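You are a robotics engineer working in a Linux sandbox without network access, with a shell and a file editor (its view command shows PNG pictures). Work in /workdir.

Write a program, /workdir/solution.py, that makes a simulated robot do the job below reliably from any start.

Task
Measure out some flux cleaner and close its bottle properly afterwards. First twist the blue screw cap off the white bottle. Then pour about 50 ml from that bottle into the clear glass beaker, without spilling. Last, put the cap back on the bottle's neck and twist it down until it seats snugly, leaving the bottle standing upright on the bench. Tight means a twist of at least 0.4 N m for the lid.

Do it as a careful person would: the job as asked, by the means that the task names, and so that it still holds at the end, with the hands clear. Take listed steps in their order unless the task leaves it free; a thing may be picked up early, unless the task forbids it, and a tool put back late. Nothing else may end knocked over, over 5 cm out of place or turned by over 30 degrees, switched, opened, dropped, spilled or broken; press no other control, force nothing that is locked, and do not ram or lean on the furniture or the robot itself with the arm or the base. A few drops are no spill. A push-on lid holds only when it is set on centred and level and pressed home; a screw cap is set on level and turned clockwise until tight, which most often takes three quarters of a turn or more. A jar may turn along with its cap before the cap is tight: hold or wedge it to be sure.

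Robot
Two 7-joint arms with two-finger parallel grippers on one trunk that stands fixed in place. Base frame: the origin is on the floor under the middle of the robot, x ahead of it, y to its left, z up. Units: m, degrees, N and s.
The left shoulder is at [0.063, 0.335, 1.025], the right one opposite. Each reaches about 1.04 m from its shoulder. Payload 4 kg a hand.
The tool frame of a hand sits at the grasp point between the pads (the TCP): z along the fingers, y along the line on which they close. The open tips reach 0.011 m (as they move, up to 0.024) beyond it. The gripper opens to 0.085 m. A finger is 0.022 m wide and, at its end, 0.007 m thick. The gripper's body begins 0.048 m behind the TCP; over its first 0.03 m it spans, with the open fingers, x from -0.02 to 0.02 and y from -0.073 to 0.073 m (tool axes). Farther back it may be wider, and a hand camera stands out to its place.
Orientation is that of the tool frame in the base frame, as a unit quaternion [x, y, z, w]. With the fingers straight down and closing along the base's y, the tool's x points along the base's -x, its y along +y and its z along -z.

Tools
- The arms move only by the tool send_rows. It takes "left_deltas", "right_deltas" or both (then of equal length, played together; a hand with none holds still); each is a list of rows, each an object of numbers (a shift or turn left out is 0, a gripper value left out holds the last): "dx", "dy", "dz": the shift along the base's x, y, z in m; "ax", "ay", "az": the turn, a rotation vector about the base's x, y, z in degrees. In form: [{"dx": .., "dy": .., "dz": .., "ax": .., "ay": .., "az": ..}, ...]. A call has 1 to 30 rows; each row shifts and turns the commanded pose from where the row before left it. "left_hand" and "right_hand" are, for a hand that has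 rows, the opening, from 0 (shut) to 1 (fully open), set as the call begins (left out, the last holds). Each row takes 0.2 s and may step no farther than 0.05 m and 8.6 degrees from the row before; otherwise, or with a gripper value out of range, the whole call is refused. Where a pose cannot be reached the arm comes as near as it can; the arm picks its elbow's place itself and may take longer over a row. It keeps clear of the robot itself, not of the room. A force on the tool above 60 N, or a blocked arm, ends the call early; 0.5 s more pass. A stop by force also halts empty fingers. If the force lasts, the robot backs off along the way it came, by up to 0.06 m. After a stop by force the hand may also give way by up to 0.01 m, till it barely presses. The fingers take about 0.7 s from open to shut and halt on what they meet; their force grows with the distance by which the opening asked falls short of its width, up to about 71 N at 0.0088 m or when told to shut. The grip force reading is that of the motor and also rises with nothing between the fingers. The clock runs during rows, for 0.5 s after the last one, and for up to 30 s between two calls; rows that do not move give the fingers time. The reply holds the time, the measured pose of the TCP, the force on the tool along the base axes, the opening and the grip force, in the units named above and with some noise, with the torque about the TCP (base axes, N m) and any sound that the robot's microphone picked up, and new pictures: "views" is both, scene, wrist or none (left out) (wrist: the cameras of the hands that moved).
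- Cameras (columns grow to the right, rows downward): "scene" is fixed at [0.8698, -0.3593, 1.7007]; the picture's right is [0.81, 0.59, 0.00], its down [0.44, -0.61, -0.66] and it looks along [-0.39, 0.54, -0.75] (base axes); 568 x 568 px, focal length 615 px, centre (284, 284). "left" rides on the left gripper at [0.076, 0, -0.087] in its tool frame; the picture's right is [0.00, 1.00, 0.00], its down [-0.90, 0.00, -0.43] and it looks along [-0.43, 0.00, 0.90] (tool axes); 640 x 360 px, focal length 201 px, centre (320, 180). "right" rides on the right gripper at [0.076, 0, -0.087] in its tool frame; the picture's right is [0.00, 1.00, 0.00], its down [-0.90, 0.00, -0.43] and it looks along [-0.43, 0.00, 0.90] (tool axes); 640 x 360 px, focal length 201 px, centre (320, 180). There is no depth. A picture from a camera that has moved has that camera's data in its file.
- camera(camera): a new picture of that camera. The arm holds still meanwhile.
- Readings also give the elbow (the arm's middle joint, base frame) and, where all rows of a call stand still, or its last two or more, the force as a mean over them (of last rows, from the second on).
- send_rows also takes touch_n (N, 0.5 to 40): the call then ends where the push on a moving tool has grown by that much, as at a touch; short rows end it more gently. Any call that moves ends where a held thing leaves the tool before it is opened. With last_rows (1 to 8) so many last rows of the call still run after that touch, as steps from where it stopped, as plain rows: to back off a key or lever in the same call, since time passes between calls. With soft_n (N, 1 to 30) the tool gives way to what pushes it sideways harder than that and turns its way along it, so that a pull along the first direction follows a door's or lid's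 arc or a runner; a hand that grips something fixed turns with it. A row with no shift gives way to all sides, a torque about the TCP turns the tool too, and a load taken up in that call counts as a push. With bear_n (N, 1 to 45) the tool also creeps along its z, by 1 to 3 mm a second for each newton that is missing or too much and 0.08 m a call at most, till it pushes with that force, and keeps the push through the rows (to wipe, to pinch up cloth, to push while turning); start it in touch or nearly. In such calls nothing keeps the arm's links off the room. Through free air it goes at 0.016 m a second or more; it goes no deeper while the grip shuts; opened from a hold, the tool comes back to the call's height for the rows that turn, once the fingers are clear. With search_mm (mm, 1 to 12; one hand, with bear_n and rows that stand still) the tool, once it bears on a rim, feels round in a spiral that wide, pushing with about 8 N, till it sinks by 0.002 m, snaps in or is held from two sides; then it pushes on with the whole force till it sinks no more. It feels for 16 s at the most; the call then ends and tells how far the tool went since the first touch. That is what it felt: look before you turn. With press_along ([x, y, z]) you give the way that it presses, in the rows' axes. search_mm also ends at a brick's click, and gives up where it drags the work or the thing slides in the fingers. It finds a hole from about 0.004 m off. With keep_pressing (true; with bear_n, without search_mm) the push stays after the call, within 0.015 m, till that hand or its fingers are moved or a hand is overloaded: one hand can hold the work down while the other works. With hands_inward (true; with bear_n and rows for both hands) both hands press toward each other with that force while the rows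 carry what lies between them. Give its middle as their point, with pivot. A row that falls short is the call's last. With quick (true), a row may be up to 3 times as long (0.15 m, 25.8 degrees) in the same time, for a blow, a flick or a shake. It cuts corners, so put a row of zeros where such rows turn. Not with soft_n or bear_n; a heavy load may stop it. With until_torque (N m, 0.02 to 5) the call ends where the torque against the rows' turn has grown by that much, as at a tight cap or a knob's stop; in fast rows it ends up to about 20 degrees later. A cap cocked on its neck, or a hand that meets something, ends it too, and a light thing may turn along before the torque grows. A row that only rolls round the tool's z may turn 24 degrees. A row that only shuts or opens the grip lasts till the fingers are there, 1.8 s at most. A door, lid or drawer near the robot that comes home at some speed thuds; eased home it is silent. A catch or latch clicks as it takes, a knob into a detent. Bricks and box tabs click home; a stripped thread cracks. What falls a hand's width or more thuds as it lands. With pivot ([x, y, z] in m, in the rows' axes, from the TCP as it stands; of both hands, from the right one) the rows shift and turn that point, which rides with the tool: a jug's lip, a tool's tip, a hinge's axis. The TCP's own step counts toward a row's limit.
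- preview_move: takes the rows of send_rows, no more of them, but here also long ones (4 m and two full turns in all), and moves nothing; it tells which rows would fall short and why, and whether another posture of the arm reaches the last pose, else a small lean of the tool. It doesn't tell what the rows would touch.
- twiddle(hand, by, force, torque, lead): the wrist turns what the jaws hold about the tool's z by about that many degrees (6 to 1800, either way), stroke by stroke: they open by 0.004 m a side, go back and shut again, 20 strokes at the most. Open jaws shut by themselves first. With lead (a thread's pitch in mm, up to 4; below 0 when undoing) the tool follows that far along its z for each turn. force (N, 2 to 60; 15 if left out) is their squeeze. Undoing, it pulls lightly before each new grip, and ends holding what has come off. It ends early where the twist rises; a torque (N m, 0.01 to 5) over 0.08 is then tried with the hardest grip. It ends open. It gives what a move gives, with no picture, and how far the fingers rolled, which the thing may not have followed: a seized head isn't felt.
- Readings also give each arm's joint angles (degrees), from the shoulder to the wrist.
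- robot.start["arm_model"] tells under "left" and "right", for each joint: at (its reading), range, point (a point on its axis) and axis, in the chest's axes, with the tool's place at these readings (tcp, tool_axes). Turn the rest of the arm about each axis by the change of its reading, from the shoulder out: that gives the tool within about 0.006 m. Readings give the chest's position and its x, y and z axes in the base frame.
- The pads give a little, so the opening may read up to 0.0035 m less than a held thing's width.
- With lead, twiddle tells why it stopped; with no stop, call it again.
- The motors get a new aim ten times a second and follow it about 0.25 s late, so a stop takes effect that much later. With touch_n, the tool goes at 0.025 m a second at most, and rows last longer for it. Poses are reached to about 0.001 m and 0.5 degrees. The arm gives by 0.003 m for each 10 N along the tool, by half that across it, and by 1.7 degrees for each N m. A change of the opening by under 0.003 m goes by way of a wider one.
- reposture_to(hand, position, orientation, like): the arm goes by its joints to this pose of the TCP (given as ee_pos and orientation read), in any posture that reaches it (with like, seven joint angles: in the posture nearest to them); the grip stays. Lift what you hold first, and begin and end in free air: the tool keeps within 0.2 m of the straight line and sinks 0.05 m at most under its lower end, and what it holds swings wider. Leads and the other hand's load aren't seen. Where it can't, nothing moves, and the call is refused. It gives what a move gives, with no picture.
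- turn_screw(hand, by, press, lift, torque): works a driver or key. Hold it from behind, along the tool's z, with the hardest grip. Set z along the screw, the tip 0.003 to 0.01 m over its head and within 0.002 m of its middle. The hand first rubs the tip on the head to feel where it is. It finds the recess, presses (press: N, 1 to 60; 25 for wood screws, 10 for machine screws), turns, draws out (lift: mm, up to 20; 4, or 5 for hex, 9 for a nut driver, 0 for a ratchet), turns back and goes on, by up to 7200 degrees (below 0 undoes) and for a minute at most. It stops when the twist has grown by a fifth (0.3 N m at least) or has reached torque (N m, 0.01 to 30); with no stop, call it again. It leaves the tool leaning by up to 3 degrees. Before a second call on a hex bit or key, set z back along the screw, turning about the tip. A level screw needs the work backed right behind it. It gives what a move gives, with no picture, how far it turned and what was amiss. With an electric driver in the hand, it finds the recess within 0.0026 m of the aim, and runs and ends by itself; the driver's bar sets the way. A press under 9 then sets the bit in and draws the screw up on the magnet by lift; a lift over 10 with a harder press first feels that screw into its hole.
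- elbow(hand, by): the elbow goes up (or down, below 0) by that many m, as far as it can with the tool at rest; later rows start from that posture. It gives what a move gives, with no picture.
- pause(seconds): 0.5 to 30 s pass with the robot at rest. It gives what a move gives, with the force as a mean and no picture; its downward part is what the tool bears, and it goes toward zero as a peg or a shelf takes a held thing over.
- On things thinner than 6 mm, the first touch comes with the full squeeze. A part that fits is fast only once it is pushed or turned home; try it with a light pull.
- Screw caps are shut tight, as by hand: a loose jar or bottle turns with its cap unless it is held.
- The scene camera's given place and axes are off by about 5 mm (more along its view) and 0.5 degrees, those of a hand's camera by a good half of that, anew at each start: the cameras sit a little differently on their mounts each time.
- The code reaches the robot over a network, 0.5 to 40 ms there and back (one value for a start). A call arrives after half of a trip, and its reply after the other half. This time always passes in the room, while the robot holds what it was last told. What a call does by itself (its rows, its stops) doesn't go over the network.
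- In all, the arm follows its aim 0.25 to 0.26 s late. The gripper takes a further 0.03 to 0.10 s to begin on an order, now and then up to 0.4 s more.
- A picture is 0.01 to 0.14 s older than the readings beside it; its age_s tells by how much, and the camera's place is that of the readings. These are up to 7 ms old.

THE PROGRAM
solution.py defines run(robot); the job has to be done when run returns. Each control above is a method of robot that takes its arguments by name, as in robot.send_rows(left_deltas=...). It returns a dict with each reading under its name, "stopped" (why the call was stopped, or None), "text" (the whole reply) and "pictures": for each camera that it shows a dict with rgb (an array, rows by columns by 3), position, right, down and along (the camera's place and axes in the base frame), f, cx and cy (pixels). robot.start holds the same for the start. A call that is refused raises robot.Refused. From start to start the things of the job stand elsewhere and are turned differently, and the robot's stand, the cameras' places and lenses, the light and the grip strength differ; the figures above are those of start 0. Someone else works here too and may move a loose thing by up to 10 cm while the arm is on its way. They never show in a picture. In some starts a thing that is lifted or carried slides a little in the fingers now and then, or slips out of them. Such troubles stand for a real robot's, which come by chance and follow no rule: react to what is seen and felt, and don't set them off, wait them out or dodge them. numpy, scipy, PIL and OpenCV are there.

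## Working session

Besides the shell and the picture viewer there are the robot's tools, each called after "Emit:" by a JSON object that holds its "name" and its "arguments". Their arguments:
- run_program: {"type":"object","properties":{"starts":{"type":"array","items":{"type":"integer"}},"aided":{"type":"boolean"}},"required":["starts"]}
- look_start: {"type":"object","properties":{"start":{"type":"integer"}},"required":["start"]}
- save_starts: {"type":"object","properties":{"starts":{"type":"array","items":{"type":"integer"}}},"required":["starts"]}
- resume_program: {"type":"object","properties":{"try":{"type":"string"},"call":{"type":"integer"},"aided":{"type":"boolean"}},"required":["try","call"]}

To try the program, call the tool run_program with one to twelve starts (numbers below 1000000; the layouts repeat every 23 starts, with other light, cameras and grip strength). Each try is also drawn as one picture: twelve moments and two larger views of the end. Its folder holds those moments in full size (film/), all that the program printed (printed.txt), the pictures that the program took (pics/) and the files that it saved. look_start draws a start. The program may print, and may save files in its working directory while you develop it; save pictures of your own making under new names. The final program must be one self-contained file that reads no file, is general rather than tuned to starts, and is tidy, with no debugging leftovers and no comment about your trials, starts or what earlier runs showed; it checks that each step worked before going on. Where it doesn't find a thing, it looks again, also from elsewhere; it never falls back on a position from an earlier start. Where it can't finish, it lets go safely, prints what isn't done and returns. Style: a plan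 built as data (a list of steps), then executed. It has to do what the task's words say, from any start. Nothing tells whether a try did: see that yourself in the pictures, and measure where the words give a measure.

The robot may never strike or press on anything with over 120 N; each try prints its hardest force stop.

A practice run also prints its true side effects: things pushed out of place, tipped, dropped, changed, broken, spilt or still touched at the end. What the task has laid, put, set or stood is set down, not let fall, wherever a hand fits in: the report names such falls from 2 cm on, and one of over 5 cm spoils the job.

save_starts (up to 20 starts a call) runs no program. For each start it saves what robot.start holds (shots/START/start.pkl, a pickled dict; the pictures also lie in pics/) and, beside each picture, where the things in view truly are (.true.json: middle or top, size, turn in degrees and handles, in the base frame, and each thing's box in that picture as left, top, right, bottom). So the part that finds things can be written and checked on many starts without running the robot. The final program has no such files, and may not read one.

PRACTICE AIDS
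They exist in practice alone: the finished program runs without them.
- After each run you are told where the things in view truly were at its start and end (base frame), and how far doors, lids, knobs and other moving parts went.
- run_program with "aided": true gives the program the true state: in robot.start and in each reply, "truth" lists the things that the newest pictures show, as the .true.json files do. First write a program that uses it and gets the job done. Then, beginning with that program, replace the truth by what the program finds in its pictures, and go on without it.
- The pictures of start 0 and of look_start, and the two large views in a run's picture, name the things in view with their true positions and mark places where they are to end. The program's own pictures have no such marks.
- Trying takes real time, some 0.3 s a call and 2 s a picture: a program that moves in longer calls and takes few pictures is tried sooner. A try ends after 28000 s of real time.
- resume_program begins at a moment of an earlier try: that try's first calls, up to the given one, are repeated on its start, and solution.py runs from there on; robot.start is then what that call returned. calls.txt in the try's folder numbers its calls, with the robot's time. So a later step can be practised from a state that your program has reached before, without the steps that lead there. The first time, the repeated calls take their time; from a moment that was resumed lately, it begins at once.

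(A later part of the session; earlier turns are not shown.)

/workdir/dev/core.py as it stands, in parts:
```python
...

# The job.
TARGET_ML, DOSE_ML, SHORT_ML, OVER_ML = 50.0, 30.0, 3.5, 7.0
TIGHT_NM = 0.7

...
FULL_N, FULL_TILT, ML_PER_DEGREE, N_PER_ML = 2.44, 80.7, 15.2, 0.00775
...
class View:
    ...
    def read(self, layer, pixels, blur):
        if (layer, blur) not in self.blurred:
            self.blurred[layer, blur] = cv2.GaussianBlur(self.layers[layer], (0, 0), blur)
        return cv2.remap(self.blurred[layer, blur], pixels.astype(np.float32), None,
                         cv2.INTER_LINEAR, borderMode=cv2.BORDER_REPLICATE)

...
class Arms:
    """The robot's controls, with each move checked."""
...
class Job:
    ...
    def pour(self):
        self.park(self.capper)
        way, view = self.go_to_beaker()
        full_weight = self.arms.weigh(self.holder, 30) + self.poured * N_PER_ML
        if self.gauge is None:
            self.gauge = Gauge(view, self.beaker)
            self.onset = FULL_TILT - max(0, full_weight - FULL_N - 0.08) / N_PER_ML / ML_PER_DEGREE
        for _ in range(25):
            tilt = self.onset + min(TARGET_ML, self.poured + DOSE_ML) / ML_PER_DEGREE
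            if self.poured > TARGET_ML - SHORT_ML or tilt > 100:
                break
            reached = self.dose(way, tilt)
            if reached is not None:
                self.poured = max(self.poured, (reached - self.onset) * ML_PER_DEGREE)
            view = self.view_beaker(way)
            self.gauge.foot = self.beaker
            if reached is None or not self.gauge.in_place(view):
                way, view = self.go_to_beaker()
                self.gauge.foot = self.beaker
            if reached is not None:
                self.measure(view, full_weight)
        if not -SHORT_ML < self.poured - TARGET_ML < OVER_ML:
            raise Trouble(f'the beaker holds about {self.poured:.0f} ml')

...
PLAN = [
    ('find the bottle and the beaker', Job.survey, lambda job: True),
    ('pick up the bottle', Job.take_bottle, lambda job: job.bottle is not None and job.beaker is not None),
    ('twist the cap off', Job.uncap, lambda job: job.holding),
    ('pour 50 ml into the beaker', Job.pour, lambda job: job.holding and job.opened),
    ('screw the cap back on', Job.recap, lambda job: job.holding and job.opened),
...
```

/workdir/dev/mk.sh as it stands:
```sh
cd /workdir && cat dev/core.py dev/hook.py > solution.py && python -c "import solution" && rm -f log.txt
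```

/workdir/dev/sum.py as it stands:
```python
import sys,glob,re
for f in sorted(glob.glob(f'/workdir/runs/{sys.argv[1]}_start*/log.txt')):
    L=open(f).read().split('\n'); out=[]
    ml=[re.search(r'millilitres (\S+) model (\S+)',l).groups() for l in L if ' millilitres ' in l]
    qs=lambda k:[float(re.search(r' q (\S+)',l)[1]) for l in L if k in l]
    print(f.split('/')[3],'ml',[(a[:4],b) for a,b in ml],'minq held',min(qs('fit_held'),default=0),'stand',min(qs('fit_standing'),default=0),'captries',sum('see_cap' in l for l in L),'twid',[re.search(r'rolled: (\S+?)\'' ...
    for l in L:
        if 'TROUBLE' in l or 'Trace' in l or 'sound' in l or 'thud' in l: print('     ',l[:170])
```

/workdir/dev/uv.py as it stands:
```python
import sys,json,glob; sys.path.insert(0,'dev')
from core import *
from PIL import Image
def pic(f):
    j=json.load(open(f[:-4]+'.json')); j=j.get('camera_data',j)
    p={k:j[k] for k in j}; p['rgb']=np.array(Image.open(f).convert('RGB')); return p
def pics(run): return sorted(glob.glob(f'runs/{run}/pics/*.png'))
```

Emit:
{"name": "run_program", "arguments": {"starts": [3013,3014,3015,3016,3017,3018,3019,3020,3021,3022,3023,3024]}}

```text
start 3013: the program ran to its end; ended at 335 s after 160 calls; force stops 0; side effects: none; picture: runs/047_start3013/film.png
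truly, at the start (base frame, m): flux cleaner bottle middle [0.782, 0.13, 0.984], turned 20.0 degrees; lab beaker middle [0.729, -0.005, 0.947], turned -136.0 degrees
truly, at the end (base frame, m): flux cleaner bottle middle [0.783, 0.13, 0.984], turned 9.0 degrees; lab beaker middle [0.729, -0.005, 0.947], turned -136.0 degrees; lid middle [0.783, 0.13, 1.063], turned 101.0 degrees; lot card middle [0.71, 0.32, 0.9], turned -93.0 degrees; flux cleaner spray bottle trigger middle [1.06, 0.259, 1.08], turned to -0.0 degrees (shut 0.0, open 20.0); ink pad middle [0.94, 0.35, 0.908], turned -90.0 degrees; flux cleaner spray bottle middle [1.06, 0.228, 1.012], turned -90.0 degrees; lot card middle [0.71, 0.48, 0.9], turned -88.0 degrees; steel parts dish middle [0.76, -0.152, 0.921], turned -90.0 degrees; rubber stamp middle [0.91, 0.48, 0.939], turned -90.0 degrees; marker pen middle [0.72, -0.45, 0.909], turned -70.0 degrees
truly, parts that move: flux cleaner spray bottle trigger turns from 0 (shut) to 20 (open) degrees: -0 at the start, -0 to -0 on the way, -0 at the end; left side bench drawer slides from 0 (shut) to 415 (open) mm: 0 at the start, 0 to 0 on the way, 0 at the end; right side bench drawer slides from 0 (shut) to 415 (open) mm: 0 at the start, 0 to 0 on the way, 0 at the end; desk fan vanes turns from 0 (shut) to 180 (open) degrees: 0 at the start, 0 to 0 on the way, 0 at the end; desk fan speed dial turns from 0 (shut) to 120 (open) degrees: 0 at the start, 0 to 0 on the way, 0 at the end
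Done: about 56 ml poured, cap tight, bottle standing.

start 3014: the program ran to its end; ended at 346 s after 159 calls; force stops 0; side effects: none; picture: runs/047_start3014/film.png
truly, at the start (base frame, m): flux cleaner bottle middle [0.724, -0.019, 0.984], turned 13.0 degrees; lab beaker middle [0.928, -0.022, 0.947], turned -125.0 degrees; lot card middle [0.56, 0.27, 0.9], turned -93.0 degrees; lid middle [0.724, -0.019, 1.063], turned 13.0 degrees
truly, at the end (base frame, m): flux cleaner bottle middle [0.724, -0.019, 0.984], turned 11.0 degrees; lab beaker middle [0.928, -0.022, 0.947], turned -125.0 degrees; lid middle [0.724, -0.019, 1.063], turned 104.0 degrees; steel parts dish middle [0.737, -0.27, 0.921], turned -90.0 degrees; lot card middle [0.56, 0.43, 0.9], turned -88.0 degrees; lot card middle [0.56, 0.27, 0.9], turned -93.0 degrees; parts scale tare button middle [0.524, 0.615, 0.919], slid to -0.0 (shut 0.0, open 0.002); flux cleaner spray bottle trigger middle [1.037, 0.141, 1.08], turned to -0.0 degrees (shut 0.0, open 20.0); ink pad middle [0.79, 0.3, 0.908], turned -90.0 degrees; flux cleaner spray bottle middle [1.037, 0.11, 1.012], turned -90.0 degrees
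truly, parts that move: parts scale tare button slides from 0 (shut) to 2 (open) mm: -0 at the start, -0 to -0 on the way, -0 at the end; flux cleaner spray bottle trigger turns from 0 (shut) to 20 (open) degrees: -0 at the start, -0 to -0 on the way, -0 at the end
Done: about 52 ml poured, cap tight, bottle standing.

start 3015: the program ran to its end; ended at 317 s after 146 calls; force stops 0; side effects: none; picture: runs/047_start3015/film.png
truly, at the start (base frame, m): flux cleaner bottle middle [0.763, 0.131, 0.984], turned -114.0 degrees; lab beaker middle [0.779, -0.07, 0.947], turned -132.0 degrees
truly, at the end (base frame, m): flux cleaner bottle middle [0.762, 0.13, 0.984], turned -118.0 degrees; lab beaker middle [0.779, -0.07, 0.947], turned -132.0 degrees; lid middle [0.762, 0.13, 1.063], turned -27.0 degrees; lot card middle [0.71, 0.27, 0.9], turned -93.0 degrees; flux cleaner spray bottle trigger middle [1.031, 0.141, 1.08], turned to -0.0 degrees (shut 0.0, open 20.0); ink pad middle [0.94, 0.3, 0.908], turned -90.0 degrees; lot card middle [0.71, 0.43, 0.9], turned -88.0 degrees; flux cleaner spray bottle middle [1.031, 0.11, 1.012], turned -90.0 degrees; rubber stamp middle [0.91, 0.43, 0.939], turned -90.0 degrees
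truly, parts that move: flux cleaner spray bottle trigger turns from 0 (shut) to 20 (open) degrees: -0 at the start, -0 to -0 on the way, -0 at the end; left side bench drawer slides from 0 (shut) to 415 (open) mm: 0 at the start, 0 to 0 on the way, 0 at the end; right side bench drawer slides from 0 (shut) to 415 (open) mm: 0 at the start, 0 to 0 on the way, 0 at the end; desk fan vanes turns from 0 (shut) to 180 (open) degrees: 0 at the start, 0 to 0 on the way, 0 at the end
Done: about 47 ml poured, cap tight, bottle standing.

start 3016: the program ran to its end; ended at 337 s after 165 calls; force stops 0; side effects: none; picture: runs/047_start3016/film.png
truly, at the start (base frame, m): flux cleaner bottle middle [0.757, -0.09, 0.984], turned -96.0 degrees; lab beaker middle [0.954, -0.223, 0.947], turned 36.0 degrees; lid middle [0.757, -0.09, 1.063], turned -96.0 degrees
truly, at the end (base frame, m): flux cleaner bottle middle [0.758, -0.09, 0.984], turned -95.0 degrees; lab beaker middle [0.954, -0.223, 0.947], turned 36.0 degrees; lid middle [0.758, -0.09, 1.063], turned -21.0 degrees; steel parts dish middle [0.731, -0.27, 0.921], turned -90.0 degrees; flux cleaner spray bottle trigger middle [1.031, 0.141, 1.08], turned to -0.0 degrees (shut 0.0, open 20.0); flux cleaner spray bottle middle [1.031, 0.11, 1.012], turned -90.0 degrees
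truly, parts that move: flux cleaner spray bottle trigger turns from 0 (shut) to 20 (open) degrees: -0 at the start, -0 to -0 on the way, -0 at the end; left side bench drawer slides from 0 (shut) to 415 (open) mm: 0 at the start, 0 to 0 on the way, 0 at the end; parts scale tare button slides from 0 (shut) to 2 (open) mm: -0 at the start, -0 to -0 on the way, -0 at the end
Done: about 49 ml poured, cap tight, bottle standing.

start 3017: the program ran to its end; ended at 406 s after 159 calls; force stops 0; side effects: none; picture: runs/047_start3017/film.png
truly, at the start (base frame, m): flux cleaner bottle middle [0.632, 0.268, 0.984], turned -3.0 degrees; lab beaker middle [0.646, 0.058, 0.947], turned -52.0 degrees; lid middle [0.632, 0.268, 1.063], turned -3.0 degrees; steel parts dish middle [0.696, -0.22, 0.921], turned -90.0 degrees
truly, at the end (base frame, m): flux cleaner bottle middle [0.63, 0.267, 0.984], turned -3.0 degrees; lab beaker middle [0.646, 0.058, 0.947], turned -52.0 degrees; lid middle [0.63, 0.267, 1.063], turned 82.0 degrees; lot card middle [0.71, 0.32, 0.9], turned -93.0 degrees; lot card middle [0.71, 0.48, 0.9], turned -88.0 degrees; flux cleaner spray bottle trigger middle [0.996, 0.191, 1.08], turned to -0.0 degrees (shut 0.0, open 20.0); ink pad middle [0.94, 0.35, 0.908], turned -90.0 degrees; flux cleaner spray bottle middle [0.996, 0.16, 1.012], turned -90.0 degrees
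truly, parts that move: flux cleaner spray bottle trigger turns from 0 (shut) to 20 (open) degrees: -0 at the start, -0 to -0 on the way, -0 at the end; left side bench drawer slides from 0 (shut) to 415 (open) mm: 0 at the start, 0 to 0 on the way, 0 at the end; parts scale tare button slides from 0 (shut) to 2 (open) mm: -0 at the start, -0 to -0 on the way, -0 at the end
Done: about 47 ml poured, cap tight, bottle standing.

start 3018: the program ran to its end; ended at 320 s after 144 calls; force stops 0; side effects: none; picture: runs/047_start3018/film.png
truly, at the start (base frame, m): flux cleaner bottle middle [0.651, 0.014, 0.984], turned 74.0 degrees; lab beaker middle [0.837, -0.073, 0.947], turned -96.0 degrees; lid middle [0.651, 0.014, 1.063], turned 74.0 degrees; steel parts dish middle [0.61, -0.118, 0.921], turned -90.0 degrees; marker pen middle [0.57, -0.3, 0.909], turned -70.0 degrees
truly, at the end (base frame, m): flux cleaner bottle middle [0.651, 0.013, 0.984], turned 89.0 degrees; lab beaker middle [0.837, -0.073, 0.947], turned -96.0 degrees; lid middle [0.651, 0.013, 1.063], turned 178.0 degrees; steel parts dish middle [0.61, -0.118, 0.921], turned -90.0 degrees; marker pen middle [0.57, -0.3, 0.909], turned -70.0 degrees; lot card middle [0.56, 0.47, 0.9], turned -93.0 degrees
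truly, parts that move: flux cleaner spray bottle trigger turns from 0 (shut) to 20 (open) degrees: -0 at the start, -0 to -0 on the way, -0 at the end; desk fan vanes turns from 0 (shut) to 180 (open) degrees: 0 at the start, 0 to 0 on the way, 0 at the end
Done: about 50 ml poured, cap tight, bottle standing.

start 3019: the program ran to its end; ended at 368 s after 159 calls; force stops 0; side effects: none; picture: runs/047_start3019/film.png
truly, at the start (base frame, m): flux cleaner bottle middle [0.814, 0.093, 0.984], turned -80.0 degrees; lab beaker middle [0.831, -0.052, 0.947], turned -133.0 degrees; steel parts dish middle [0.683, -0.17, 0.921], turned -90.0 degrees
truly, at the end (base frame, m): flux cleaner bottle middle [0.814, 0.092, 0.984], turned -73.0 degrees; lab beaker middle [0.831, -0.052, 0.947], turned -133.0 degrees; lid middle [0.814, 0.092, 1.063], turned 8.0 degrees; flux cleaner spray bottle trigger middle [0.983, 0.241, 1.08], turned to -0.0 degrees (shut 0.0, open 20.0); flux cleaner spray bottle middle [0.983, 0.21, 1.012], turned -90.0 degrees; lot card middle [0.71, 0.37, 0.9], turned -93.0 degrees; steel parts dish middle [0.683, -0.17, 0.921], turned -90.0 degrees; ink pad middle [0.94, 0.4, 0.908], turned -90.0 degrees; marker pen middle [0.72, -0.4, 0.909], turned -70.0 degrees
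truly, parts that move: flux cleaner spray bottle trigger turns from 0 (shut) to 20 (open) degrees: -0 at the start, -0 to -0 on the way, -0 at the end; right side bench drawer slides from 0 (shut) to 415 (open) mm: 0 at the start, 0 to 0 on the way, 0 at the end; desk fan vanes turns from 0 (shut) to 180 (open) degrees: 0 at the start, 0 to 0 on the way, 0 at the end; desk fan speed dial turns from 0 (shut) to 120 (open) degrees: 0 at the start, 0 to 0 on the way, 0 at the end
Done: about 49 ml poured, cap tight, bottle standing.

start 3020: the program ran to its end; ended at 433 s after 180 calls; force stops 0; side effects: none; picture: runs/047_start3020/film.png
truly, at the start (base frame, m): flux cleaner bottle middle [0.731, 0.2, 0.984], turned 114.0 degrees; lab beaker middle [0.909, 0.193, 0.947], turned -92.0 degrees; lid middle [0.731, 0.2, 1.063], turned 114.0 degrees
truly, at the end (base frame, m): flux cleaner bottle middle [0.73, 0.201, 0.984], turned 123.0 degrees; lab beaker middle [0.909, 0.193, 0.947], turned -92.0 degrees; lid middle [0.73, 0.201, 1.063], turned -146.0 degrees; lot card middle [0.71, 0.37, 0.9], turned -93.0 degrees; ink pad middle [0.94, 0.4, 0.908], turned -90.0 degrees; lot card middle [0.71, 0.53, 0.9], turned -88.0 degrees; flux cleaner spray bottle trigger middle [1.06, 0.295, 1.08], turned to -0.0 degrees (shut 0.0, open 20.0); steel parts dish middle [0.76, -0.116, 0.921], turned -90.0 degrees; flux cleaner spray bottle middle [1.06, 0.264, 1.012], turned -90.0 degrees; marker pen middle [0.72, -0.4, 0.909], turned -70.0 degrees; rubber stamp middle [0.91, 0.53, 0.939], turned -90.0 degrees
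truly, parts that move: flux cleaner spray bottle trigger turns from 0 (shut) to 20 (open) degrees: -0 at the start, -0 to -0 on the way, -0 at the end; left side bench drawer slides from 0 (shut) to 415 (open) mm: 0 at the start, 0 to 0 on the way, 0 at the end; right side bench drawer slides from 0 (shut) to 415 (open) mm: 0 at the start, 0 to 0 on the way, 0 at the end; desk fan vanes turns from 0 (shut) to 180 (open) degrees: 0 at the start, 0 to 0 on the way, 0 at the end; desk fan speed dial turns from 0 (shut) to 120 (open) degrees: 0 at the start, 0 to 0 on the way, 0 at the end
Done: about 56 ml poured, cap tight, bottle standing.

start 3021: the program ran to its end; ended at 385 s after 163 calls; force stops 0; side effects: none; picture: runs/047_start3021/film.png
truly, at the start (base frame, m): flux cleaner bottle middle [0.892, 0.23, 0.984], turned 142.0 degrees; lab beaker middle [0.687, -0.012, 0.947], turned -38.0 degrees; steel parts dish middle [0.727, -0.17, 0.921], turned -90.0 degrees
truly, at the end (base frame, m): flux cleaner bottle middle [0.892, 0.229, 0.984], turned 146.0 degrees; lab beaker middle [0.687, -0.012, 0.947], turned -38.0 degrees; lid middle [0.892, 0.229, 1.063], turned -124.0 degrees; flux cleaner spray bottle trigger middle [1.027, 0.241, 1.08], turned to -0.0 degrees (shut 0.0, open 20.0); flux cleaner spray bottle middle [1.027, 0.21, 1.012], turned -90.0 degrees; lot card middle [0.71, 0.37, 0.9], turned -93.0 degrees; ink pad middle [0.94, 0.4, 0.908], turned -90.0 degrees; rubber stamp middle [0.91, 0.53, 0.939], turned -90.0 degrees; lot card middle [0.71, 0.53, 0.9], turned -88.0 degrees; marker pen middle [0.72, -0.4, 0.909], turned -70.0 degrees
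truly, parts that move: flux cleaner spray bottle trigger turns from 0 (shut) to 20 (open) degrees: -0 at the start, -0 to -0 on the way, -0 at the end; left side bench drawer slides from 0 (shut) to 415 (open) mm: 0 at the start, 0 to 0 on the way, 0 at the end; right side bench drawer slides from 0 (shut) to 415 (open) mm: 0 at the start, 0 to 0 on the way, 0 at the end; desk fan vanes turns from 0 (shut) to 180 (open) degrees: 0 at the start, 0 to 0 on the way, 0 at the end; desk fan speed dial turns from 0 (shut) to 120 (open) degrees: 0 at the start, 0 to 0 on the way, 0 at the end
Done: about 51 ml poured, cap tight, bottle standing.

start 3022: the program ran to its end; ended at 317 s after 143 calls; force stops 0; side effects: none; picture: runs/047_start3022/film.png
truly, at the start (base frame, m): flux cleaner bottle middle [0.84, 0.088, 0.984], turned 135.0 degrees; lab beaker middle [0.957, -0.022, 0.947], turned -124.0 degrees; lot card middle [0.56, 0.37, 0.9], turned -93.0 degrees
truly, at the end (base frame, m): flux cleaner bottle middle [0.84, 0.088, 0.984], turned 134.0 degrees; lab beaker middle [0.957, -0.022, 0.947], turned -124.0 degrees; lid middle [0.84, 0.088, 1.063], turned -135.0 degrees; steel parts dish middle [0.755, -0.17, 0.921], turned -90.0 degrees; flux cleaner spray bottle trigger middle [1.055, 0.241, 1.08], turned to -0.0 degrees (shut 0.0, open 20.0); flux cleaner spray bottle middle [1.055, 0.21, 1.012], turned -90.0 degrees; lot card middle [0.56, 0.37, 0.9], turned -93.0 degrees; lot card middle [0.56, 0.53, 0.9], turned -88.0 degrees; ink pad middle [0.79, 0.4, 0.908], turned -90.0 degrees
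truly, parts that move: flux cleaner spray bottle trigger turns from 0 (shut) to 20 (open) degrees: -0 at the start, -0 to -0 on the way, -0 at the end; parts scale tare button slides from 0 (shut) to 2 (open) mm: -0 at the start, -0 to -0 on the way, -0 at the end
Done: about 54 ml poured, cap tight, bottle standing.

start 3023: the program ran to its end; ended at 357 s after 153 calls; force stops 0; side effects: none; picture: runs/047_start3023/film.png
truly, at the start (base frame, m): flux cleaner bottle middle [0.837, -0.059, 0.984], turned 87.0 degrees; lab beaker middle [0.873, 0.041, 0.947], turned -87.0 degrees
truly, at the end (base frame, m): flux cleaner bottle middle [0.836, -0.059, 0.984], turned 81.0 degrees; lab beaker middle [0.873, 0.041, 0.947], turned -87.0 degrees; lid middle [0.836, -0.059, 1.063], turned 172.0 degrees; steel parts dish middle [0.682, -0.27, 0.921], turned -90.0 degrees; flux cleaner spray bottle middle [0.982, 0.11, 1.012], turned -90.0 degrees; flux cleaner spray bottle trigger middle [0.982, 0.141, 1.08], turned to -0.0 degrees (shut 0.0, open 20.0); lot card middle [0.71, 0.43, 0.9], turned -88.0 degrees
truly, parts that move: flux cleaner spray bottle trigger turns from 0 (shut) to 20 (open) degrees: -0 at the start, -0 to -0 on the way, -0 at the end; left side bench drawer slides from 0 (shut) to 415 (open) mm: 0 at the start, 0 to 0 on the way, 0 at the end; parts scale tare button slides from 0 (shut) to 2 (open) mm: -0 at the start, -0 to -0 on the way, -0 at the end
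Done: about 49 ml poured, cap tight, bottle standing.

start 3024: the program ran to its end; ended at 390 s after 176 calls; force stops 0; side effects: none; picture: runs/047_start3024/film.png
truly, at the start (base frame, m): flux cleaner bottle middle [0.852, -0.071, 0.984], turned -42.0 degrees; lab beaker middle [0.804, -0.281, 0.947], turned 106.0 degrees
truly, at the end (base frame, m): flux cleaner bottle middle [0.851, -0.071, 0.984], turned -27.0 degrees; lab beaker middle [0.804, -0.281, 0.947], turned 106.0 degrees; lid middle [0.851, -0.071, 1.063], turned 53.0 degrees; steel parts dish middle [0.674, -0.22, 0.921], turned -90.0 degrees; flux cleaner spray bottle middle [0.974, 0.16, 1.012], turned -90.0 degrees; flux cleaner spray bottle trigger middle [0.974, 0.191, 1.08], turned to -0.0 degrees (shut 0.0, open 20.0); marker pen middle [0.72, -0.45, 0.909], turned -70.0 degrees; lot card middle [0.71, 0.32, 0.9], turned -93.0 degrees
truly, parts that move: flux cleaner spray bottle trigger turns from 0 (shut) to 20 (open) degrees: -0 at the start, -0 to -0 on the way, -0 at the end; left side bench drawer slides from 0 (shut) to 415 (open) mm: 0 at the start, 0 to 0 on the way, 0 at the end; parts scale tare button slides from 0 (shut) to 2 (open) mm: -0 at the start, -0 to -0 on the way, -0 at the end
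Done: about 47 ml poured, cap tight, bottle standing.
```

```bash
cd /workdir && python dev/sum.py 047; grep -h "dose\|milli\|measure\|force \[" runs/047_start3013/log.txt runs/047_start3020/log.txt | cut -c1-140; cat dev/t46.py
```

```text
047_start3013 ml [('30.2', '32.4'), ('59.8', '55.8')] minq held 0.35 stand 0.35 captries 1 twid ['-391.0', '251.0'] lean -20.2
047_start3014 ml [('25.2', '27.2'), ('52.8', '51.6')] minq held 0.3 stand 0.27 captries 3 twid ['-301.0', '258.0'] lean -12.8
047_start3015 ml [('30.3', '27.4'), ('47.7', '47.4')] minq held 0.39 stand 0.34 captries 1 twid ['-391.0', '252.0'] lean -12.8
047_start3016 ml [('27.5', '25.9'), ('48.6', '49.1')] minq held 0.27 stand 0.29 captries 2 twid ['-301.0', '258.0'] lean -12.7
047_start3017 ml [('28.0', '26.0'), ('37.3', '44.5'), ('38.1', '47.0')] minq held 0.31 stand 0.29 captries 1 twid ['-301.0', '263.0'] lean -14.9
047_start3018 ml [('29.7', '28.8'), ('48.3', '50.3')] minq held 0.35 stand 0.32 captries 1 twid ['-301.0', '258.0'] lean -12.6
047_start3019 ml [('31.4', '25.8'), ('51.3', '49.5')] minq held 0.3 stand 0.33 captries 2 twid ['-391.0', '252.0'] lean -20.3
047_start3020 ml [('33.8', '28.0'), ('46.2', '45.1'), ('62.4', '55.6')] minq held 0.38 stand 0.38 captries 2 twid ['-391.0', '238.0'] lean -19.3
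047_start3021 ml [('30.6', '30.5'), ('43.0', '44.9'), ('57.7', '49.2')] minq held 0.4 stand 0.34 captries 1 twid ['-391.0', '252.0'] lean -12.3
047_start3022 ml [('29.8', '31.0'), ('52.3', '53.5')] minq held 0.27 stand 0.3 captries 1 twid ['-301.0', '258.0'] lean -12.3
047_start3023 ml [('31.6', '33.9'), ('56.7', '49.4')] minq held 0.35 stand 0.34 captries 2 twid ['-301.0', '258.0'] lean -12.4
047_start3024 ml [('24.9', '23.8'), ('40.9', '47.7'), ('45.8', '47.2')] minq held 0.34 stand 0.29 captries 1 twid ['-301.0', '258.0'] lean -14.4
78 186.8 pour pause  force [0.04, -0.02, -2.39]  
84 202.3 pour/dose pause  force [0.13, -0.02, -2.24]  
    86 dose TILT 82.83035007813828 asked 82.67 true ml 32.2
    89 millilitres 30.263989740604146 model 32.4 rim 0.45/0.48 peak 0.48
    89 measure poured 32.4
97 226.2 pour/dose pause  force [-0.04, 0.02, -2.06]  
    99 dose TILT 84.37252692209431 asked 83.99 true ml 55.7
    102 millilitres 59.816946882223895 model 55.8 rim 0.51/0.48 peak 0.40
    102 measure poured 55.8
153 323.8 put_bottle_down/let_bottle_go pause  force [0.06, -0.13, -1.87]  
155 328.2 put_bottle_down/let_bottle_go pause  force [0.09, 0.12, -0.04]  
80 189.9 pour pause  force [0.02, 0.01, -2.44]  
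86 204.9 pour/dose pause  force [-0.03, 0.0, -2.14]  
    88 dose TILT 82.53960090340264 asked 82.67 true ml 27.8
    91 millilitres 33.83793895634488 model 28.0 rim 0.51/0.51 peak 0.46
    91 measure poured 28.0
97 227.5 pour/dose pause  force [-0.05, -0.09, -2.24]  
    99 dose TILT 83.66547426730926 asked 83.99 true ml 44.9
    102 millilitres 46.28114190197813 model 45.1 rim 0.51/0.51 peak 0.41
    102 measure poured 45.1
108 250.2 pour/dose pause  force [0.04, 0.01, -2.02]  
    110 dose TILT 84.35466606597325 asked 83.99 true ml 55.4
    113 millilitres 62.470492462269455 model 55.6 rim 0.44/0.51 peak 0.47
114 287.5 pour/measure pause  force [0.05, 0.02, -2.0]  
    114 measure poured 55.6
174 423.1 put_bottle_down/let_bottle_go pause  force [0.02, -0.04, -1.83]  
176 427.3 put_bottle_down/let_bottle_go pause  force [0.33, -0.22, 0.04]  
import sys; sys.path.insert(0,'dev')
from uv import *
import re
run=sys.argv[1]
B={140:(.779,-.07),141:(.954,-.223),142:(.646,.058),143:(.837,-.073),144:(.831,-.052),145:(.909,.193),146:(.687,-.012),147:(.957,-.022),148:(.873,.041),149:(.804,-.281),150:(.843,.031),151:(.951,-.126)}
tiles=[]
for s,b in B.items():
    foot=np.r_[b,BENCH]; cand=[]
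    for f in pics(f'{run}_start{s}'):
        if 'scene' in f: continue
        p=pic(f)
        tilt=np.degrees(np.arcsin(abs(p['right'][2])))
        if 50<tilt<64 and np.linalg.norm(np.array(p['position'])-foot)<0.3: cand.append((f,p))
    f,p=cand[-1]; v=View(p)
    shift,_=search(lambda t,w: rim_mark(v,foot+t,w),[0,0,0],[.004,.004,.004],(2,1.5),400)
    c=v.pixels(foot+0.02*UP); k=4; h=48
    M=np.array([[k,0,-k*(c[0]-h)],[0,k,-k*(c[1]-h)]],float)
    im=cv2.warpAffine(p['rgb'],M,(2*h*k,2*h*k),flags=cv2.INTER_CUBIC).astype(np.float32)
    im=np.clip((im-im.mean((0,1)))*2.5+140,0,255).astype(np.uint8)
    for ml,col in((40,(255,255,0)),(60,(255,0,0))):
        z=LIQUID_FLOOR+ml*1e-6/(np.pi*LIQUID_R**2)
        px=v.pixels(Lathe(v,(foot+shift)[None]).arc(z,LIQUID_R,0,360,36))[0]
        for q in px@M[:,:2].T+M[:,2]: cv2.circle(im,tuple(int(round(x)) for x in q),1,col,-1)
    cv2.putText(im,f"{s} "+re.search(r'about \d+',open(f'runs/{run}_start{s}/printed.txt').read())[0],(5,20),0,.6,(0,0,255),2)
    tiles.append(im)
Image.fromarray(np.vstack([np.hstack(tiles[i:i+4]) for i in(0,4,8)])).save('dev/levels.png')
```

```bash
cd /workdir && python - <<'E'
s=open('dev/core.py').read()
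def rep(a,b):
    global s
    assert s.count(a)==1,a; s=s.replace(a,b)
rep('''# The job.
TARGET_ML, DOSE_ML, SHORT_ML, OVER_ML = 50.0, 30.0, 3.5, 7.0
''','''# The job. The last dose aims a little short, since what is too much cannot be taken back.
TARGET_ML, AIM_ML, DOSE_ML, SHORT_ML, OVER_ML = 50.0, 48.5, 30.0, 3.5, 7.0
''')
rep("min(TARGET_ML, self.poured + DOSE_ML)","min(AIM_ML, self.poured + DOSE_ML)")
open('dev/core.py','w').write(s)
E
sh dev/mk.sh
```

```text
(no output)
```

Emit:
{"name": "run_program", "arguments": {"starts": [3025,3026,3027,3028,3029,3030,3031,3032,3033,3034,3035,3036]}}

```text
start 3025: the program ran to its end; ended at 376 s after 142 calls; force stops 0; side effects: none; picture: runs/048_start3025/film.png
truly, at the start (base frame, m): flux cleaner bottle middle [0.701, 0.189, 0.984], turned 29.0 degrees; lab beaker middle [0.843, 0.031, 0.947], turned -68.0 degrees; lid middle [0.701, 0.189, 1.063], turned 29.0 degrees
truly, at the end (base frame, m): flux cleaner bottle middle [0.702, 0.189, 0.984], turned 25.0 degrees; lab beaker middle [0.843, 0.031, 0.947], turned -69.0 degrees; lid middle [0.702, 0.189, 1.063], turned 119.0 degrees; lot card middle [0.76, 0.32, 0.9], turned -93.0 degrees; steel parts dish middle [0.81, -0.138, 0.921], turned -90.0 degrees; lot card middle [0.76, 0.48, 0.9], turned -88.0 degrees
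truly, parts that move: left side bench drawer slides from 0 (shut) to 415 (open) mm: 0 at the start, 0 to 0 on the way, 0 at the end; flux cleaner spray bottle trigger turns from 0 (shut) to 20 (open) degrees: -0 at the start, -0 to -0 on the way, -0 at the end; parts scale tare button slides from 0 (shut) to 2 (open) mm: -0 at the start, -0 to -0 on the way, -0 at the end
Done: about 53 ml poured, cap tight, bottle standing.

start 3026: the program ran to its end; ended at 412 s after 178 calls; force stops 0; side effects: none; picture: runs/048_start3026/film.png
truly, at the start (base frame, m): flux cleaner bottle middle [0.781, 0.057, 0.984], turned -114.0 degrees; lab beaker middle [0.951, -0.126, 0.947], turned 151.0 degrees
truly, at the end (base frame, m): flux cleaner bottle middle [0.781, 0.057, 0.984], turned -107.0 degrees; lab beaker middle [0.951, -0.126, 0.947], turned 151.0 degrees; lid middle [0.781, 0.057, 1.063], turned -19.0 degrees; steel parts dish middle [0.81, -0.081, 0.921], turned -90.0 degrees; lot card middle [0.76, 0.37, 0.9], turned -93.0 degrees
truly, parts that move: flux cleaner spray bottle trigger turns from 0 (shut) to 20 (open) degrees: -0 at the start, -0 to -0 on the way, -0 at the end; left side bench drawer slides from 0 (shut) to 415 (open) mm: 0 at the start, 0 to 0 on the way, 0 at the end; parts scale tare button slides from 0 (shut) to 2 (open) mm: -0 at the start, -0 to -0 on the way, -0 at the end
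Done: about 51 ml poured, cap tight, bottle standing.

start 3027: the program ran to its end; ended at 341 s after 161 calls; force stops 0; side effects: none; picture: runs/048_start3027/film.png
truly, at the start (base frame, m): flux cleaner bottle middle [0.772, 0.113, 0.984], turned 98.0 degrees; lab beaker middle [0.928, 0.052, 0.947], turned 89.0 degrees
truly, at the end (base frame, m): flux cleaner bottle middle [0.778, 0.117, 0.984], turned 107.0 degrees; lab beaker middle [0.928, 0.052, 0.947], turned 89.0 degrees; lid middle [0.778, 0.117, 1.064], turned -169.0 degrees; steel parts dish middle [0.76, -0.061, 0.921], turned -90.0 degrees; lot card middle [0.71, 0.37, 0.9], turned -93.0 degrees; flux cleaner spray bottle middle [1.06, 0.319, 1.012], turned -90.0 degrees; flux cleaner spray bottle trigger middle [1.06, 0.35, 1.08], turned to -0.0 degrees (shut 0.0, open 20.0); ink pad middle [0.94, 0.4, 0.908], turned -90.0 degrees
truly, parts that move: flux cleaner spray bottle trigger turns from 0 (shut) to 20 (open) degrees: -0 at the start, -0 to -0 on the way, -0 at the end; left side bench drawer slides from 0 (shut) to 415 (open) mm: 0 at the start, 0 to 0 on the way, 0 at the end; parts scale tare button slides from 0 (shut) to 2 (open) mm: -0 at the start, -0 to -0 on the way, -0 at the end
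Done: about 48 ml poured, cap tight, bottle standing.

start 3028: the program ran to its end; ended at 402 s after 206 calls; force stops 0; side effects: none; picture: runs/048_start3028/film.png
truly, at the start (base frame, m): flux cleaner bottle middle [0.645, 0.147, 0.984], turned 61.0 degrees; lab beaker middle [0.801, 0.002, 0.947], turned 154.0 degrees; lid middle [0.645, 0.147, 1.063], turned 61.0 degrees
truly, at the end (base frame, m): flux cleaner bottle middle [0.644, 0.146, 0.984], turned 55.0 degrees; lab beaker middle [0.801, 0.002, 0.947], turned 154.0 degrees; lid middle [0.644, 0.146, 1.063], turned 148.0 degrees; lot card middle [0.71, 0.32, 0.9], turned -93.0 degrees
truly, parts that move: left side bench drawer slides from 0 (shut) to 415 (open) mm: 0 at the start, 0 to 0 on the way, 0 at the end; parts scale tare button slides from 0 (shut) to 2 (open) mm: -0 at the start, -0 to -0 on the way, -0 at the end; flux cleaner spray bottle trigger turns from 0 (shut) to 20 (open) degrees: -0 at the start, -0 to -0 on the way, -0 at the end
Done: about 54 ml poured, cap tight, bottle standing.

start 3029: the program ran to its end; ended at 356 s after 162 calls; force stops 0; side effects: none; picture: runs/048_start3029/film.png
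truly, at the start (base frame, m): flux cleaner bottle middle [0.985, 0.02, 0.984], turned 170.0 degrees; lab beaker middle [0.842, 0.113, 0.947], turned -80.0 degrees
truly, at the end (base frame, m): flux cleaner bottle middle [0.984, 0.004, 0.984], turned 160.0 degrees; lab beaker middle [0.842, 0.113, 0.947], turned -80.0 degrees; lid middle [0.984, 0.004, 1.063], turned -115.0 degrees; steel parts dish middle [0.886, -0.17, 0.921], turned -90.0 degrees; flux cleaner spray bottle middle [1.186, 0.21, 1.012], turned -90.0 degrees; flux cleaner spray bottle trigger middle [1.186, 0.241, 1.08], turned to -0.0 degrees (shut 0.0, open 20.0)
truly, parts that move: flux cleaner spray bottle trigger turns from 0 (shut) to 20 (open) degrees: -0 at the start, -0 to -0 on the way, -0 at the end; left side bench drawer slides from 0 (shut) to 415 (open) mm: 0 at the start, 0 to 0 on the way, 0 at the end; parts scale tare button slides from 0 (shut) to 2 (open) mm: -0 at the start, -0 to -0 on the way, -0 at the end
Done: about 48 ml poured, cap tight, bottle standing.

start 3030: the program ran to its end; ended at 335 s after 156 calls; force stops 0; side effects: none; picture: runs/048_start3030/film.png
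truly, at the start (base frame, m): flux cleaner bottle middle [0.812, 0.227, 0.984], turned 55.0 degrees; lab beaker middle [0.681, 0.06, 0.947], turned 143.0 degrees
truly, at the end (base frame, m): flux cleaner bottle middle [0.812, 0.227, 0.984], turned 55.0 degrees; lab beaker middle [0.681, 0.06, 0.947], turned 143.0 degrees; lid middle [0.812, 0.227, 1.063], turned 146.0 degrees; lot card middle [0.71, 0.32, 0.9], turned -93.0 degrees; ink pad middle [0.94, 0.35, 0.908], turned -90.0 degrees; flux cleaner spray bottle trigger middle [1.06, 0.281, 1.08], turned to -0.0 degrees (shut 0.0, open 20.0); lot card middle [0.71, 0.48, 0.9], turned -88.0 degrees; flux cleaner spray bottle middle [1.06, 0.25, 1.012], turned -90.0 degrees; rubber stamp middle [0.91, 0.48, 0.939], turned -90.0 degrees; steel parts dish middle [0.76, -0.129, 0.921], turned -90.0 degrees; marker pen middle [0.72, -0.45, 0.909], turned -70.0 degrees
truly, parts that move: flux cleaner spray bottle trigger turns from 0 (shut) to 20 (open) degrees: -0 at the start, -0 to -0 on the way, -0 at the end; left side bench drawer slides from 0 (shut) to 415 (open) mm: 0 at the start, 0 to 0 on the way, 0 at the end; right side bench drawer slides from 0 (shut) to 415 (open) mm: 0 at the start, 0 to 0 on the way, 0 at the end; desk fan vanes turns from 0 (shut) to 180 (open) degrees: 0 at the start, 0 to 0 on the way, 0 at the end; desk fan speed dial turns from 0 (shut) to 120 (open) degrees: 0 at the start, 0 to 0 on the way, 0 at the end
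Done: about 54 ml poured, cap tight, bottle standing.

start 3031: the program ran to its end; ended at 367 s after 157 calls; force stops 0; side effects: none; picture: runs/048_start3031/film.png
truly, at the start (base frame, m): flux cleaner bottle middle [0.814, 0.11, 0.984], turned 36.0 degrees; lab beaker middle [0.78, -0.06, 0.947], turned 37.0 degrees
truly, at the end (base frame, m): flux cleaner bottle middle [0.813, 0.111, 0.984], turned 29.0 degrees; lab beaker middle [0.78, -0.06, 0.947], turned 37.0 degrees; lid middle [0.813, 0.111, 1.063], turned 120.0 degrees; lot card middle [0.66, 0.27, 0.9], turned -93.0 degrees; flux cleaner spray bottle trigger middle [1.01, 0.198, 1.08], turned to -0.0 degrees (shut 0.0, open 20.0); flux cleaner spray bottle middle [1.01, 0.167, 1.012], turned -90.0 degrees; ink pad middle [0.89, 0.3, 0.908], turned -90.0 degrees; rubber stamp middle [0.86, 0.43, 0.939], turned -90.0 degrees; lot card middle [0.66, 0.43, 0.9], turned -88.0 degrees; steel parts dish middle [0.71, -0.212, 0.921], turned -90.0 degrees; marker pen middle [0.67, -0.5, 0.909], turned -70.0 degrees
truly, parts that move: flux cleaner spray bottle trigger turns from 0 (shut) to 20 (open) degrees: -0 at the start, -0 to -0 on the way, -0 at the end; left side bench drawer slides from 0 (shut) to 415 (open) mm: 0 at the start, 0 to 0 on the way, 0 at the end; desk fan vanes turns from 0 (shut) to 180 (open) degrees: 0 at the start, 0 to 0 on the way, 0 at the end; desk fan speed dial turns from 0 (shut) to 120 (open) degrees: 0 at the start, 0 to 0 on the way, 0 at the end
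Done: about 49 ml poured, cap tight, bottle standing.

start 3032: the program ran to its end; ended at 350 s after 157 calls; force stops 0; side effects: none; picture: runs/048_start3032/film.png
truly, at the start (base frame, m): flux cleaner bottle middle [0.861, 0.185, 0.984], turned -31.0 degrees; lab beaker middle [0.827, -0.118, 0.947], turned 62.0 degrees
truly, at the end (base frame, m): flux cleaner bottle middle [0.861, 0.184, 0.984], turned -25.0 degrees; lab beaker middle [0.827, -0.118, 0.947], turned 62.0 degrees; lid middle [0.861, 0.184, 1.063], turned 55.0 degrees; lot card middle [0.71, 0.32, 0.9], turned -93.0 degrees; flux cleaner spray bottle trigger middle [1.06, 0.128, 1.08], turned to -0.0 degrees (shut 0.0, open 20.0); ink pad middle [0.94, 0.35, 0.908], turned -90.0 degrees; flux cleaner spray bottle middle [1.06, 0.097, 1.012], turned -90.0 degrees; rubber stamp middle [0.91, 0.48, 0.939], turned -90.0 degrees; marker pen middle [0.72, -0.45, 0.909], turned -70.0 degrees
truly, parts that move: flux cleaner spray bottle trigger turns from 0 (shut) to 20 (open) degrees: -0 at the start, -0 to -0 on the way, -0 at the end; left side bench drawer slides from 0 (shut) to 415 (open) mm: 0 at the start, 0 to 0 on the way, 0 at the end; right side bench drawer slides from 0 (shut) to 415 (open) mm: 0 at the start, 0 to 0 on the way, 0 at the end; desk fan vanes turns from 0 (shut) to 180 (open) degrees: 0 at the start, 0 to 0 on the way, 0 at the end; desk fan speed dial turns from 0 (shut) to 120 (open) degrees: 0 at the start, 0 to 0 on the way, 0 at the end
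Done: about 48 ml poured, cap tight, bottle standing.

start 3033: the program ran to its end; ended at 337 s after 157 calls; force stops 0; side effects: none; picture: runs/048_start3033/film.png
truly, at the start (base frame, m): flux cleaner bottle middle [0.853, 0.337, 0.984], turned -118.0 degrees; lab beaker middle [0.7, -0.028, 0.947], turned -15.0 degrees
truly, at the end (base frame, m): flux cleaner bottle middle [0.852, 0.337, 0.984], turned -119.0 degrees; lab beaker middle [0.7, -0.028, 0.947], turned -15.0 degrees; lid middle [0.852, 0.337, 1.063], turned -29.0 degrees; lot card middle [0.76, 0.37, 0.9], turned -93.0 degrees; lot card middle [0.76, 0.53, 0.9], turned -88.0 degrees; ink pad middle [0.99, 0.4, 0.908], turned -90.0 degrees; rubber stamp middle [0.96, 0.53, 0.939], turned -90.0 degrees; flux cleaner spray bottle trigger middle [1.157, 0.241, 1.08], turned to -0.0 degrees (shut 0.0, open 20.0); flux cleaner spray bottle middle [1.157, 0.21, 1.012], turned -90.0 degrees
truly, parts that move: left side bench drawer slides from 0 (shut) to 415 (open) mm: 0 at the start, 0 to 0 on the way, 0 at the end; flux cleaner spray bottle trigger turns from 0 (shut) to 20 (open) degrees: -0 at the start, -0 to -0 on the way, -0 at the end; right side bench drawer slides from 0 (shut) to 415 (open) mm: 0 at the start, 0 to 0 on the way, 0 at the end; desk fan vanes turns from 0 (shut) to 180 (open) degrees: 0 at the start, 0 to 0 on the way, 0 at the end; desk fan speed dial turns from 0 (shut) to 120 (open) degrees: 0 at the start, 0 to 0 on the way, 0 at the end
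Done: about 47 ml poured, cap tight, bottle standing.

start 3034: the program ran to its end; ended at 317 s after 142 calls; force stops 0; side effects: none; picture: runs/048_start3034/film.png
truly, at the start (base frame, m): flux cleaner bottle middle [0.801, 0.114, 0.984], turned -132.0 degrees; lab beaker middle [0.801, -0.088, 0.947], turned 17.0 degrees
truly, at the end (base frame, m): flux cleaner bottle middle [0.8, 0.113, 0.984], turned -133.0 degrees; lab beaker middle [0.801, -0.088, 0.947], turned 17.0 degrees; lid middle [0.8, 0.113, 1.063], turned -42.0 degrees; flux cleaner spray bottle trigger middle [0.996, 0.191, 1.08], turned to -0.0 degrees (shut 0.0, open 20.0); flux cleaner spray bottle middle [0.996, 0.16, 1.012], turned -90.0 degrees; lot card middle [0.71, 0.32, 0.9], turned -93.0 degrees; steel parts dish middle [0.696, -0.22, 0.921], turned -90.0 degrees; ink pad middle [0.94, 0.35, 0.908], turned -90.0 degrees
truly, parts that move: flux cleaner spray bottle trigger turns from 0 (shut) to 20 (open) degrees: -0 at the start, -0 to -0 on the way, -0 at the end; left side bench drawer slides from 0 (shut) to 415 (open) mm: 0 at the start, 0 to 0 on the way, 0 at the end; parts scale tare button slides from 0 (shut) to 2 (open) mm: -0 at the start, -0 to -0 on the way, -0 at the end
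Done: about 48 ml poured, cap tight, bottle standing.

start 3035: the program ran to its end; ended at 370 s after 172 calls; force stops 0; side effects: none; picture: runs/048_start3035/film.png
truly, at the start (base frame, m): flux cleaner bottle middle [0.641, 0.014, 0.984], turned -3.0 degrees; lab beaker middle [0.659, 0.189, 0.947], turned 31.0 degrees; lid middle [0.641, 0.014, 1.063], turned -3.0 degrees
truly, at the end (base frame, m): flux cleaner bottle middle [0.64, 0.015, 0.984], turned -4.0 degrees; lab beaker middle [0.659, 0.189, 0.947], turned 31.0 degrees; lid middle [0.64, 0.015, 1.063], turned 103.0 degrees; steel parts dish middle [0.76, -0.16, 0.921], turned -90.0 degrees; lot card middle [0.71, 0.32, 0.9], turned -93.0 degrees; marker pen middle [0.72, -0.45, 0.909], turned -70.0 degrees
truly, parts that move: right side bench drawer slides from 0 (shut) to 415 (open) mm: 0 at the start, 0 to 0 on the way, 0 at the end; desk fan vanes turns from 0 (shut) to 180 (open) degrees: 0 at the start, 0 to 0 on the way, 0 at the end; desk fan speed dial turns from 0 (shut) to 120 (open) degrees: 0 at the start, 0 to 0 on the way, 0 at the end; flux cleaner spray bottle trigger turns from 0 (shut) to 20 (open) degrees: -0 at the start, -0 to -0 on the way, -0 at the end
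Done: about 49 ml poured, cap tight, bottle standing.

start 3036: the program ran to its end; ended at 330 s after 144 calls; force stops 0; side effects: none; picture: runs/048_start3036/film.png
truly, at the start (base frame, m): flux cleaner bottle middle [0.782, 0.13, 0.984], turned 20.0 degrees; lab beaker middle [0.729, -0.005, 0.947], turned -136.0 degrees
truly, at the end (base frame, m): flux cleaner bottle middle [0.781, 0.13, 0.984], turned 14.0 degrees; lab beaker middle [0.729, -0.005, 0.947], turned -136.0 degrees; lid middle [0.781, 0.13, 1.063], turned 106.0 degrees; lot card middle [0.71, 0.32, 0.9], turned -93.0 degrees; ink pad middle [0.94, 0.35, 0.908], turned -90.0 degrees; flux cleaner spray bottle trigger middle [1.06, 0.259, 1.08], turned to -0.0 degrees (shut 0.0, open 20.0); flux cleaner spray bottle middle [1.06, 0.228, 1.012], turned -90.0 degrees; steel parts dish middle [0.76, -0.152, 0.921], turned -90.0 degrees; rubber stamp middle [0.91, 0.48, 0.939], turned -90.0 degrees; marker pen middle [0.72, -0.45, 0.909], turned -70.0 degrees
truly, parts that move: flux cleaner spray bottle trigger turns from 0 (shut) to 20 (open) degrees: -0 at the start, -0 to -0 on the way, -0 at the end; left side bench drawer slides from 0 (shut) to 415 (open) mm: 0 at the start, 0 to 0 on the way, 0 at the end; right side bench drawer slides from 0 (shut) to 415 (open) mm: 0 at the start, 0 to 0 on the way, 0 at the end; desk fan vanes turns from 0 (shut) to 180 (open) degrees: 0 at the start, 0 to 0 on the way, 0 at the end; desk fan speed dial turns from 0 (shut) to 120 (open) degrees: 0 at the start, 0 to 0 on the way, 0 at the end
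Done: about 51 ml poured, cap tight, bottle standing.
```

```bash
cd /workdir && python dev/sum.py 048; grep "see_cap\|twiddle\|fit_held\|fit_standing\|force \[" runs/048_start3027/log.txt | tail -12 | sed 's/err \[nan nan nan\]//; s/true \[nan nan nan\]//' | cut -c1-170; grep "see_cap\|likeliest" runs/048_start3028/log.txt | sed 's/true.*//' | cut -c1-120
```

```text
048_start3025 ml [('32.7', '25.6'), ('59.6', '52.6')] minq held 0.29 stand 0.29 captries 1 twid ['-301.0', '249.0'] lean -12.5
048_start3026 ml [('30.1', '30.4'), ('50.2', '45.6'), ('57.0', '50.7')] minq held 0.29 stand 0.26 captries 2 twid ['-301.0', '248.0'] lean -21.4
048_start3027 ml [('29.9', '28.3'), ('49.5', '48.1')] minq held 0.25 stand 0.31 captries 2 twid ['-301.0', '235.0'] lean -23.8
048_start3028 ml [('32.9', '28.4'), ('43.4', '46.1'), ('58.6', '54.3')] minq held 0.35 stand 0.33 captries 9 twid ['-301.0', '258.0'] lean -13.2
048_start3029 ml [('31.0', '30.0'), ('51.9', '47.6')] minq held 0.33 stand 0.31 captries 3 twid ['-301.0', '249.0'] lean -17.9
048_start3030 ml [('30.7', '32.4'), ('58.5', '53.9')] minq held 0.4 stand 0.36 captries 1 twid ['-391.0', '252.0'] lean -12.8
048_start3031 ml [('36.3', '33.8'), ('45.8', '45.9'), ('53.4', '46.9')] minq held 0.38 stand 0.34 captries 1 twid ['-391.0', '251.0'] lean -13.7
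048_start3032 ml [('33.2', '32.6'), ('42.4', '48.0')] minq held 0.34 stand 0.33 captries 1 twid ['-391.0', '252.0'] lean -19.1
048_start3033 ml [('32.0', '29.4'), ('46.4', '47.1')] minq held 0.38 stand 0.34 captries 1 twid ['-391.0', '251.0'] lean -12.3
048_start3034 ml [('26.1', '29.5'), ('49.9', '48.0')] minq held 0.34 stand 0.29 captries 1 twid ['-301.0', '258.0'] lean -12.9
048_start3035 ml [('32.3', '29.8'), ('44.6', '44.0'), ('44.8', '45.8'), ('54.7', '48.9')] minq held 0.44 stand 0.36 captries 1 twid ['-391.0', '252.0'] lean -19.8
048_start3036 ml [('32.0', '34.0'), ('55.3', '50.9')] minq held 0.38 stand 0.35 captries 1 twid ['-391.0', '251.0'] lean -13.7
    117 fit_held mouth [ 60.38   0.1  -36.78] lean -21.6 roll 0.1 lift 0.0 q 0.43  gap 0.0646
    121 see_cap lift 12.2 q 0.26 seat [-0.89  0.64 15.71] cap [-0.06 -0.    3.52] 
    124 fit_held mouth [ 60.41   0.09 -36.82] lean -21.7 roll 0.1 lift 0.0 q 0.39  gap 0.0646
    128 see_cap lift 2.9 q 0.24 seat [0.21 0.14 6.26] cap [-0.06 -0.    3.39] 
    131 fit_held mouth [ 60.29  -0.12 -36.47] lean -21.0 roll -0.1 lift 3.1 q 0.27  gap 0.0646 truelift nan
135 303.1 tighten/twist twiddle  the twist at the wrist rose to the torque asked for ['fingers rolled: 235.0', 'strokes: 6']
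    140 fit_held mouth [ 60.15   0.09 -36.35] lean -21.0 roll 0.2 lift 0.3 q 0.30  gap 0.0646 truelift nan
    149 fit_held mouth [ 55.63  -0.06 -38.18] lean -23.6 roll -0.3 lift 0.0 q 0.25  gap 0.0646
    153 fit_held mouth [ 55.73  -0.03 -38.34] lean -23.8 roll -0.3 lift 0.0 q 0.28  gap 0.0646
155 331.2 put_bottle_down/let_bottle_go pause  force [-0.07, -0.05, -2.05]  
157 335.4 put_bottle_down/let_bottle_go pause  force [0.27, -0.47, 0.29]  
    161 fit_standing err [nan nan] q 0.31
    115 likeliest_spot [-1.47  0.  ]
    119 see_cap lift 13.4 q 0.27 seat [-1.4  -0.58 28.51] cap [-1.47  0.   15.07] 
    122 likeliest_spot [-2.27  0.2 ]
    126 see_cap lift 13.2 q 0.27 seat [-3.37  0.06 28.27] cap [-1.47  0.   15.08] 
    129 likeliest_spot [-2.07  0.2 ]
    133 see_cap lift 13.1 q 0.28 seat [-1.92 -0.57 28.25] cap [-1.47  0.   15.16] 
    136 likeliest_spot [-0.67  0.2 ]
    140 see_cap lift 12.8 q 0.28 seat [-0.27  0.75 27.65] cap [-1.47  0.   14.86] 
    143 likeliest_spot [-1.47  0.4 ]
    147 see_cap lift 13.2 q 0.27 seat [-1.97 -1.   28.13] cap [-1.47  0.   14.96] 
    150 likeliest_spot [-1.47  0.4 ]
    154 see_cap lift 11.8 q 0.31 seat [-0.42 -0.71 26.95] cap [-1.47  0.   15.19] 
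    158 likeliest_spot [-1.47  0.4 ]
    162 see_cap lift 13.1 q 0.27 seat [-1.57  0.16 28.2 ] cap [-1.47  0.   15.14] 
    165 likeliest_spot [-2.47  0.4 ]
    169 see_cap lift 13.2 q 0.28 seat [-1.75  0.02 28.24] cap [-1.47  0.   15.08] 
    172 likeliest_spot [0.33 0.  ]
    176 see_cap lift 2.4 q 0.28 seat [ 0.94  0.17 18.4 ] cap [-1.47  0.   16.02] 
```

```bash
cd /workdir && cp dev/core.py dev/core9.py && cat > dev/weighx.py <<'E'
_weigh = Arms.weigh; W0 = []
def weigh(s, hand, seconds):
    if seconds == 30 and not W0:
        W0.extend(_weigh(s, hand, 30) for _ in range(8)); return W0[0]
    return _weigh(s, hand, seconds)
Arms.weigh = weigh
def final(job):
    W1 = [_weigh(job.arms, job.holder, 30) for _ in range(8)]
    print('W', np.round(W0, 2), np.round(W1, 2), 'ml', round((np.mean(W0) - np.mean(W1)) / N_PER_ML, 1), 'model', round(job.poured, 1))
PLAN[4:] = [('weigh', final, lambda job: True)]
E
cat dev/core.py dev/hook.py dev/weighx.py > solution.py; python -c "import solution"; rm -f log.txt
```

```text
(no output)
```

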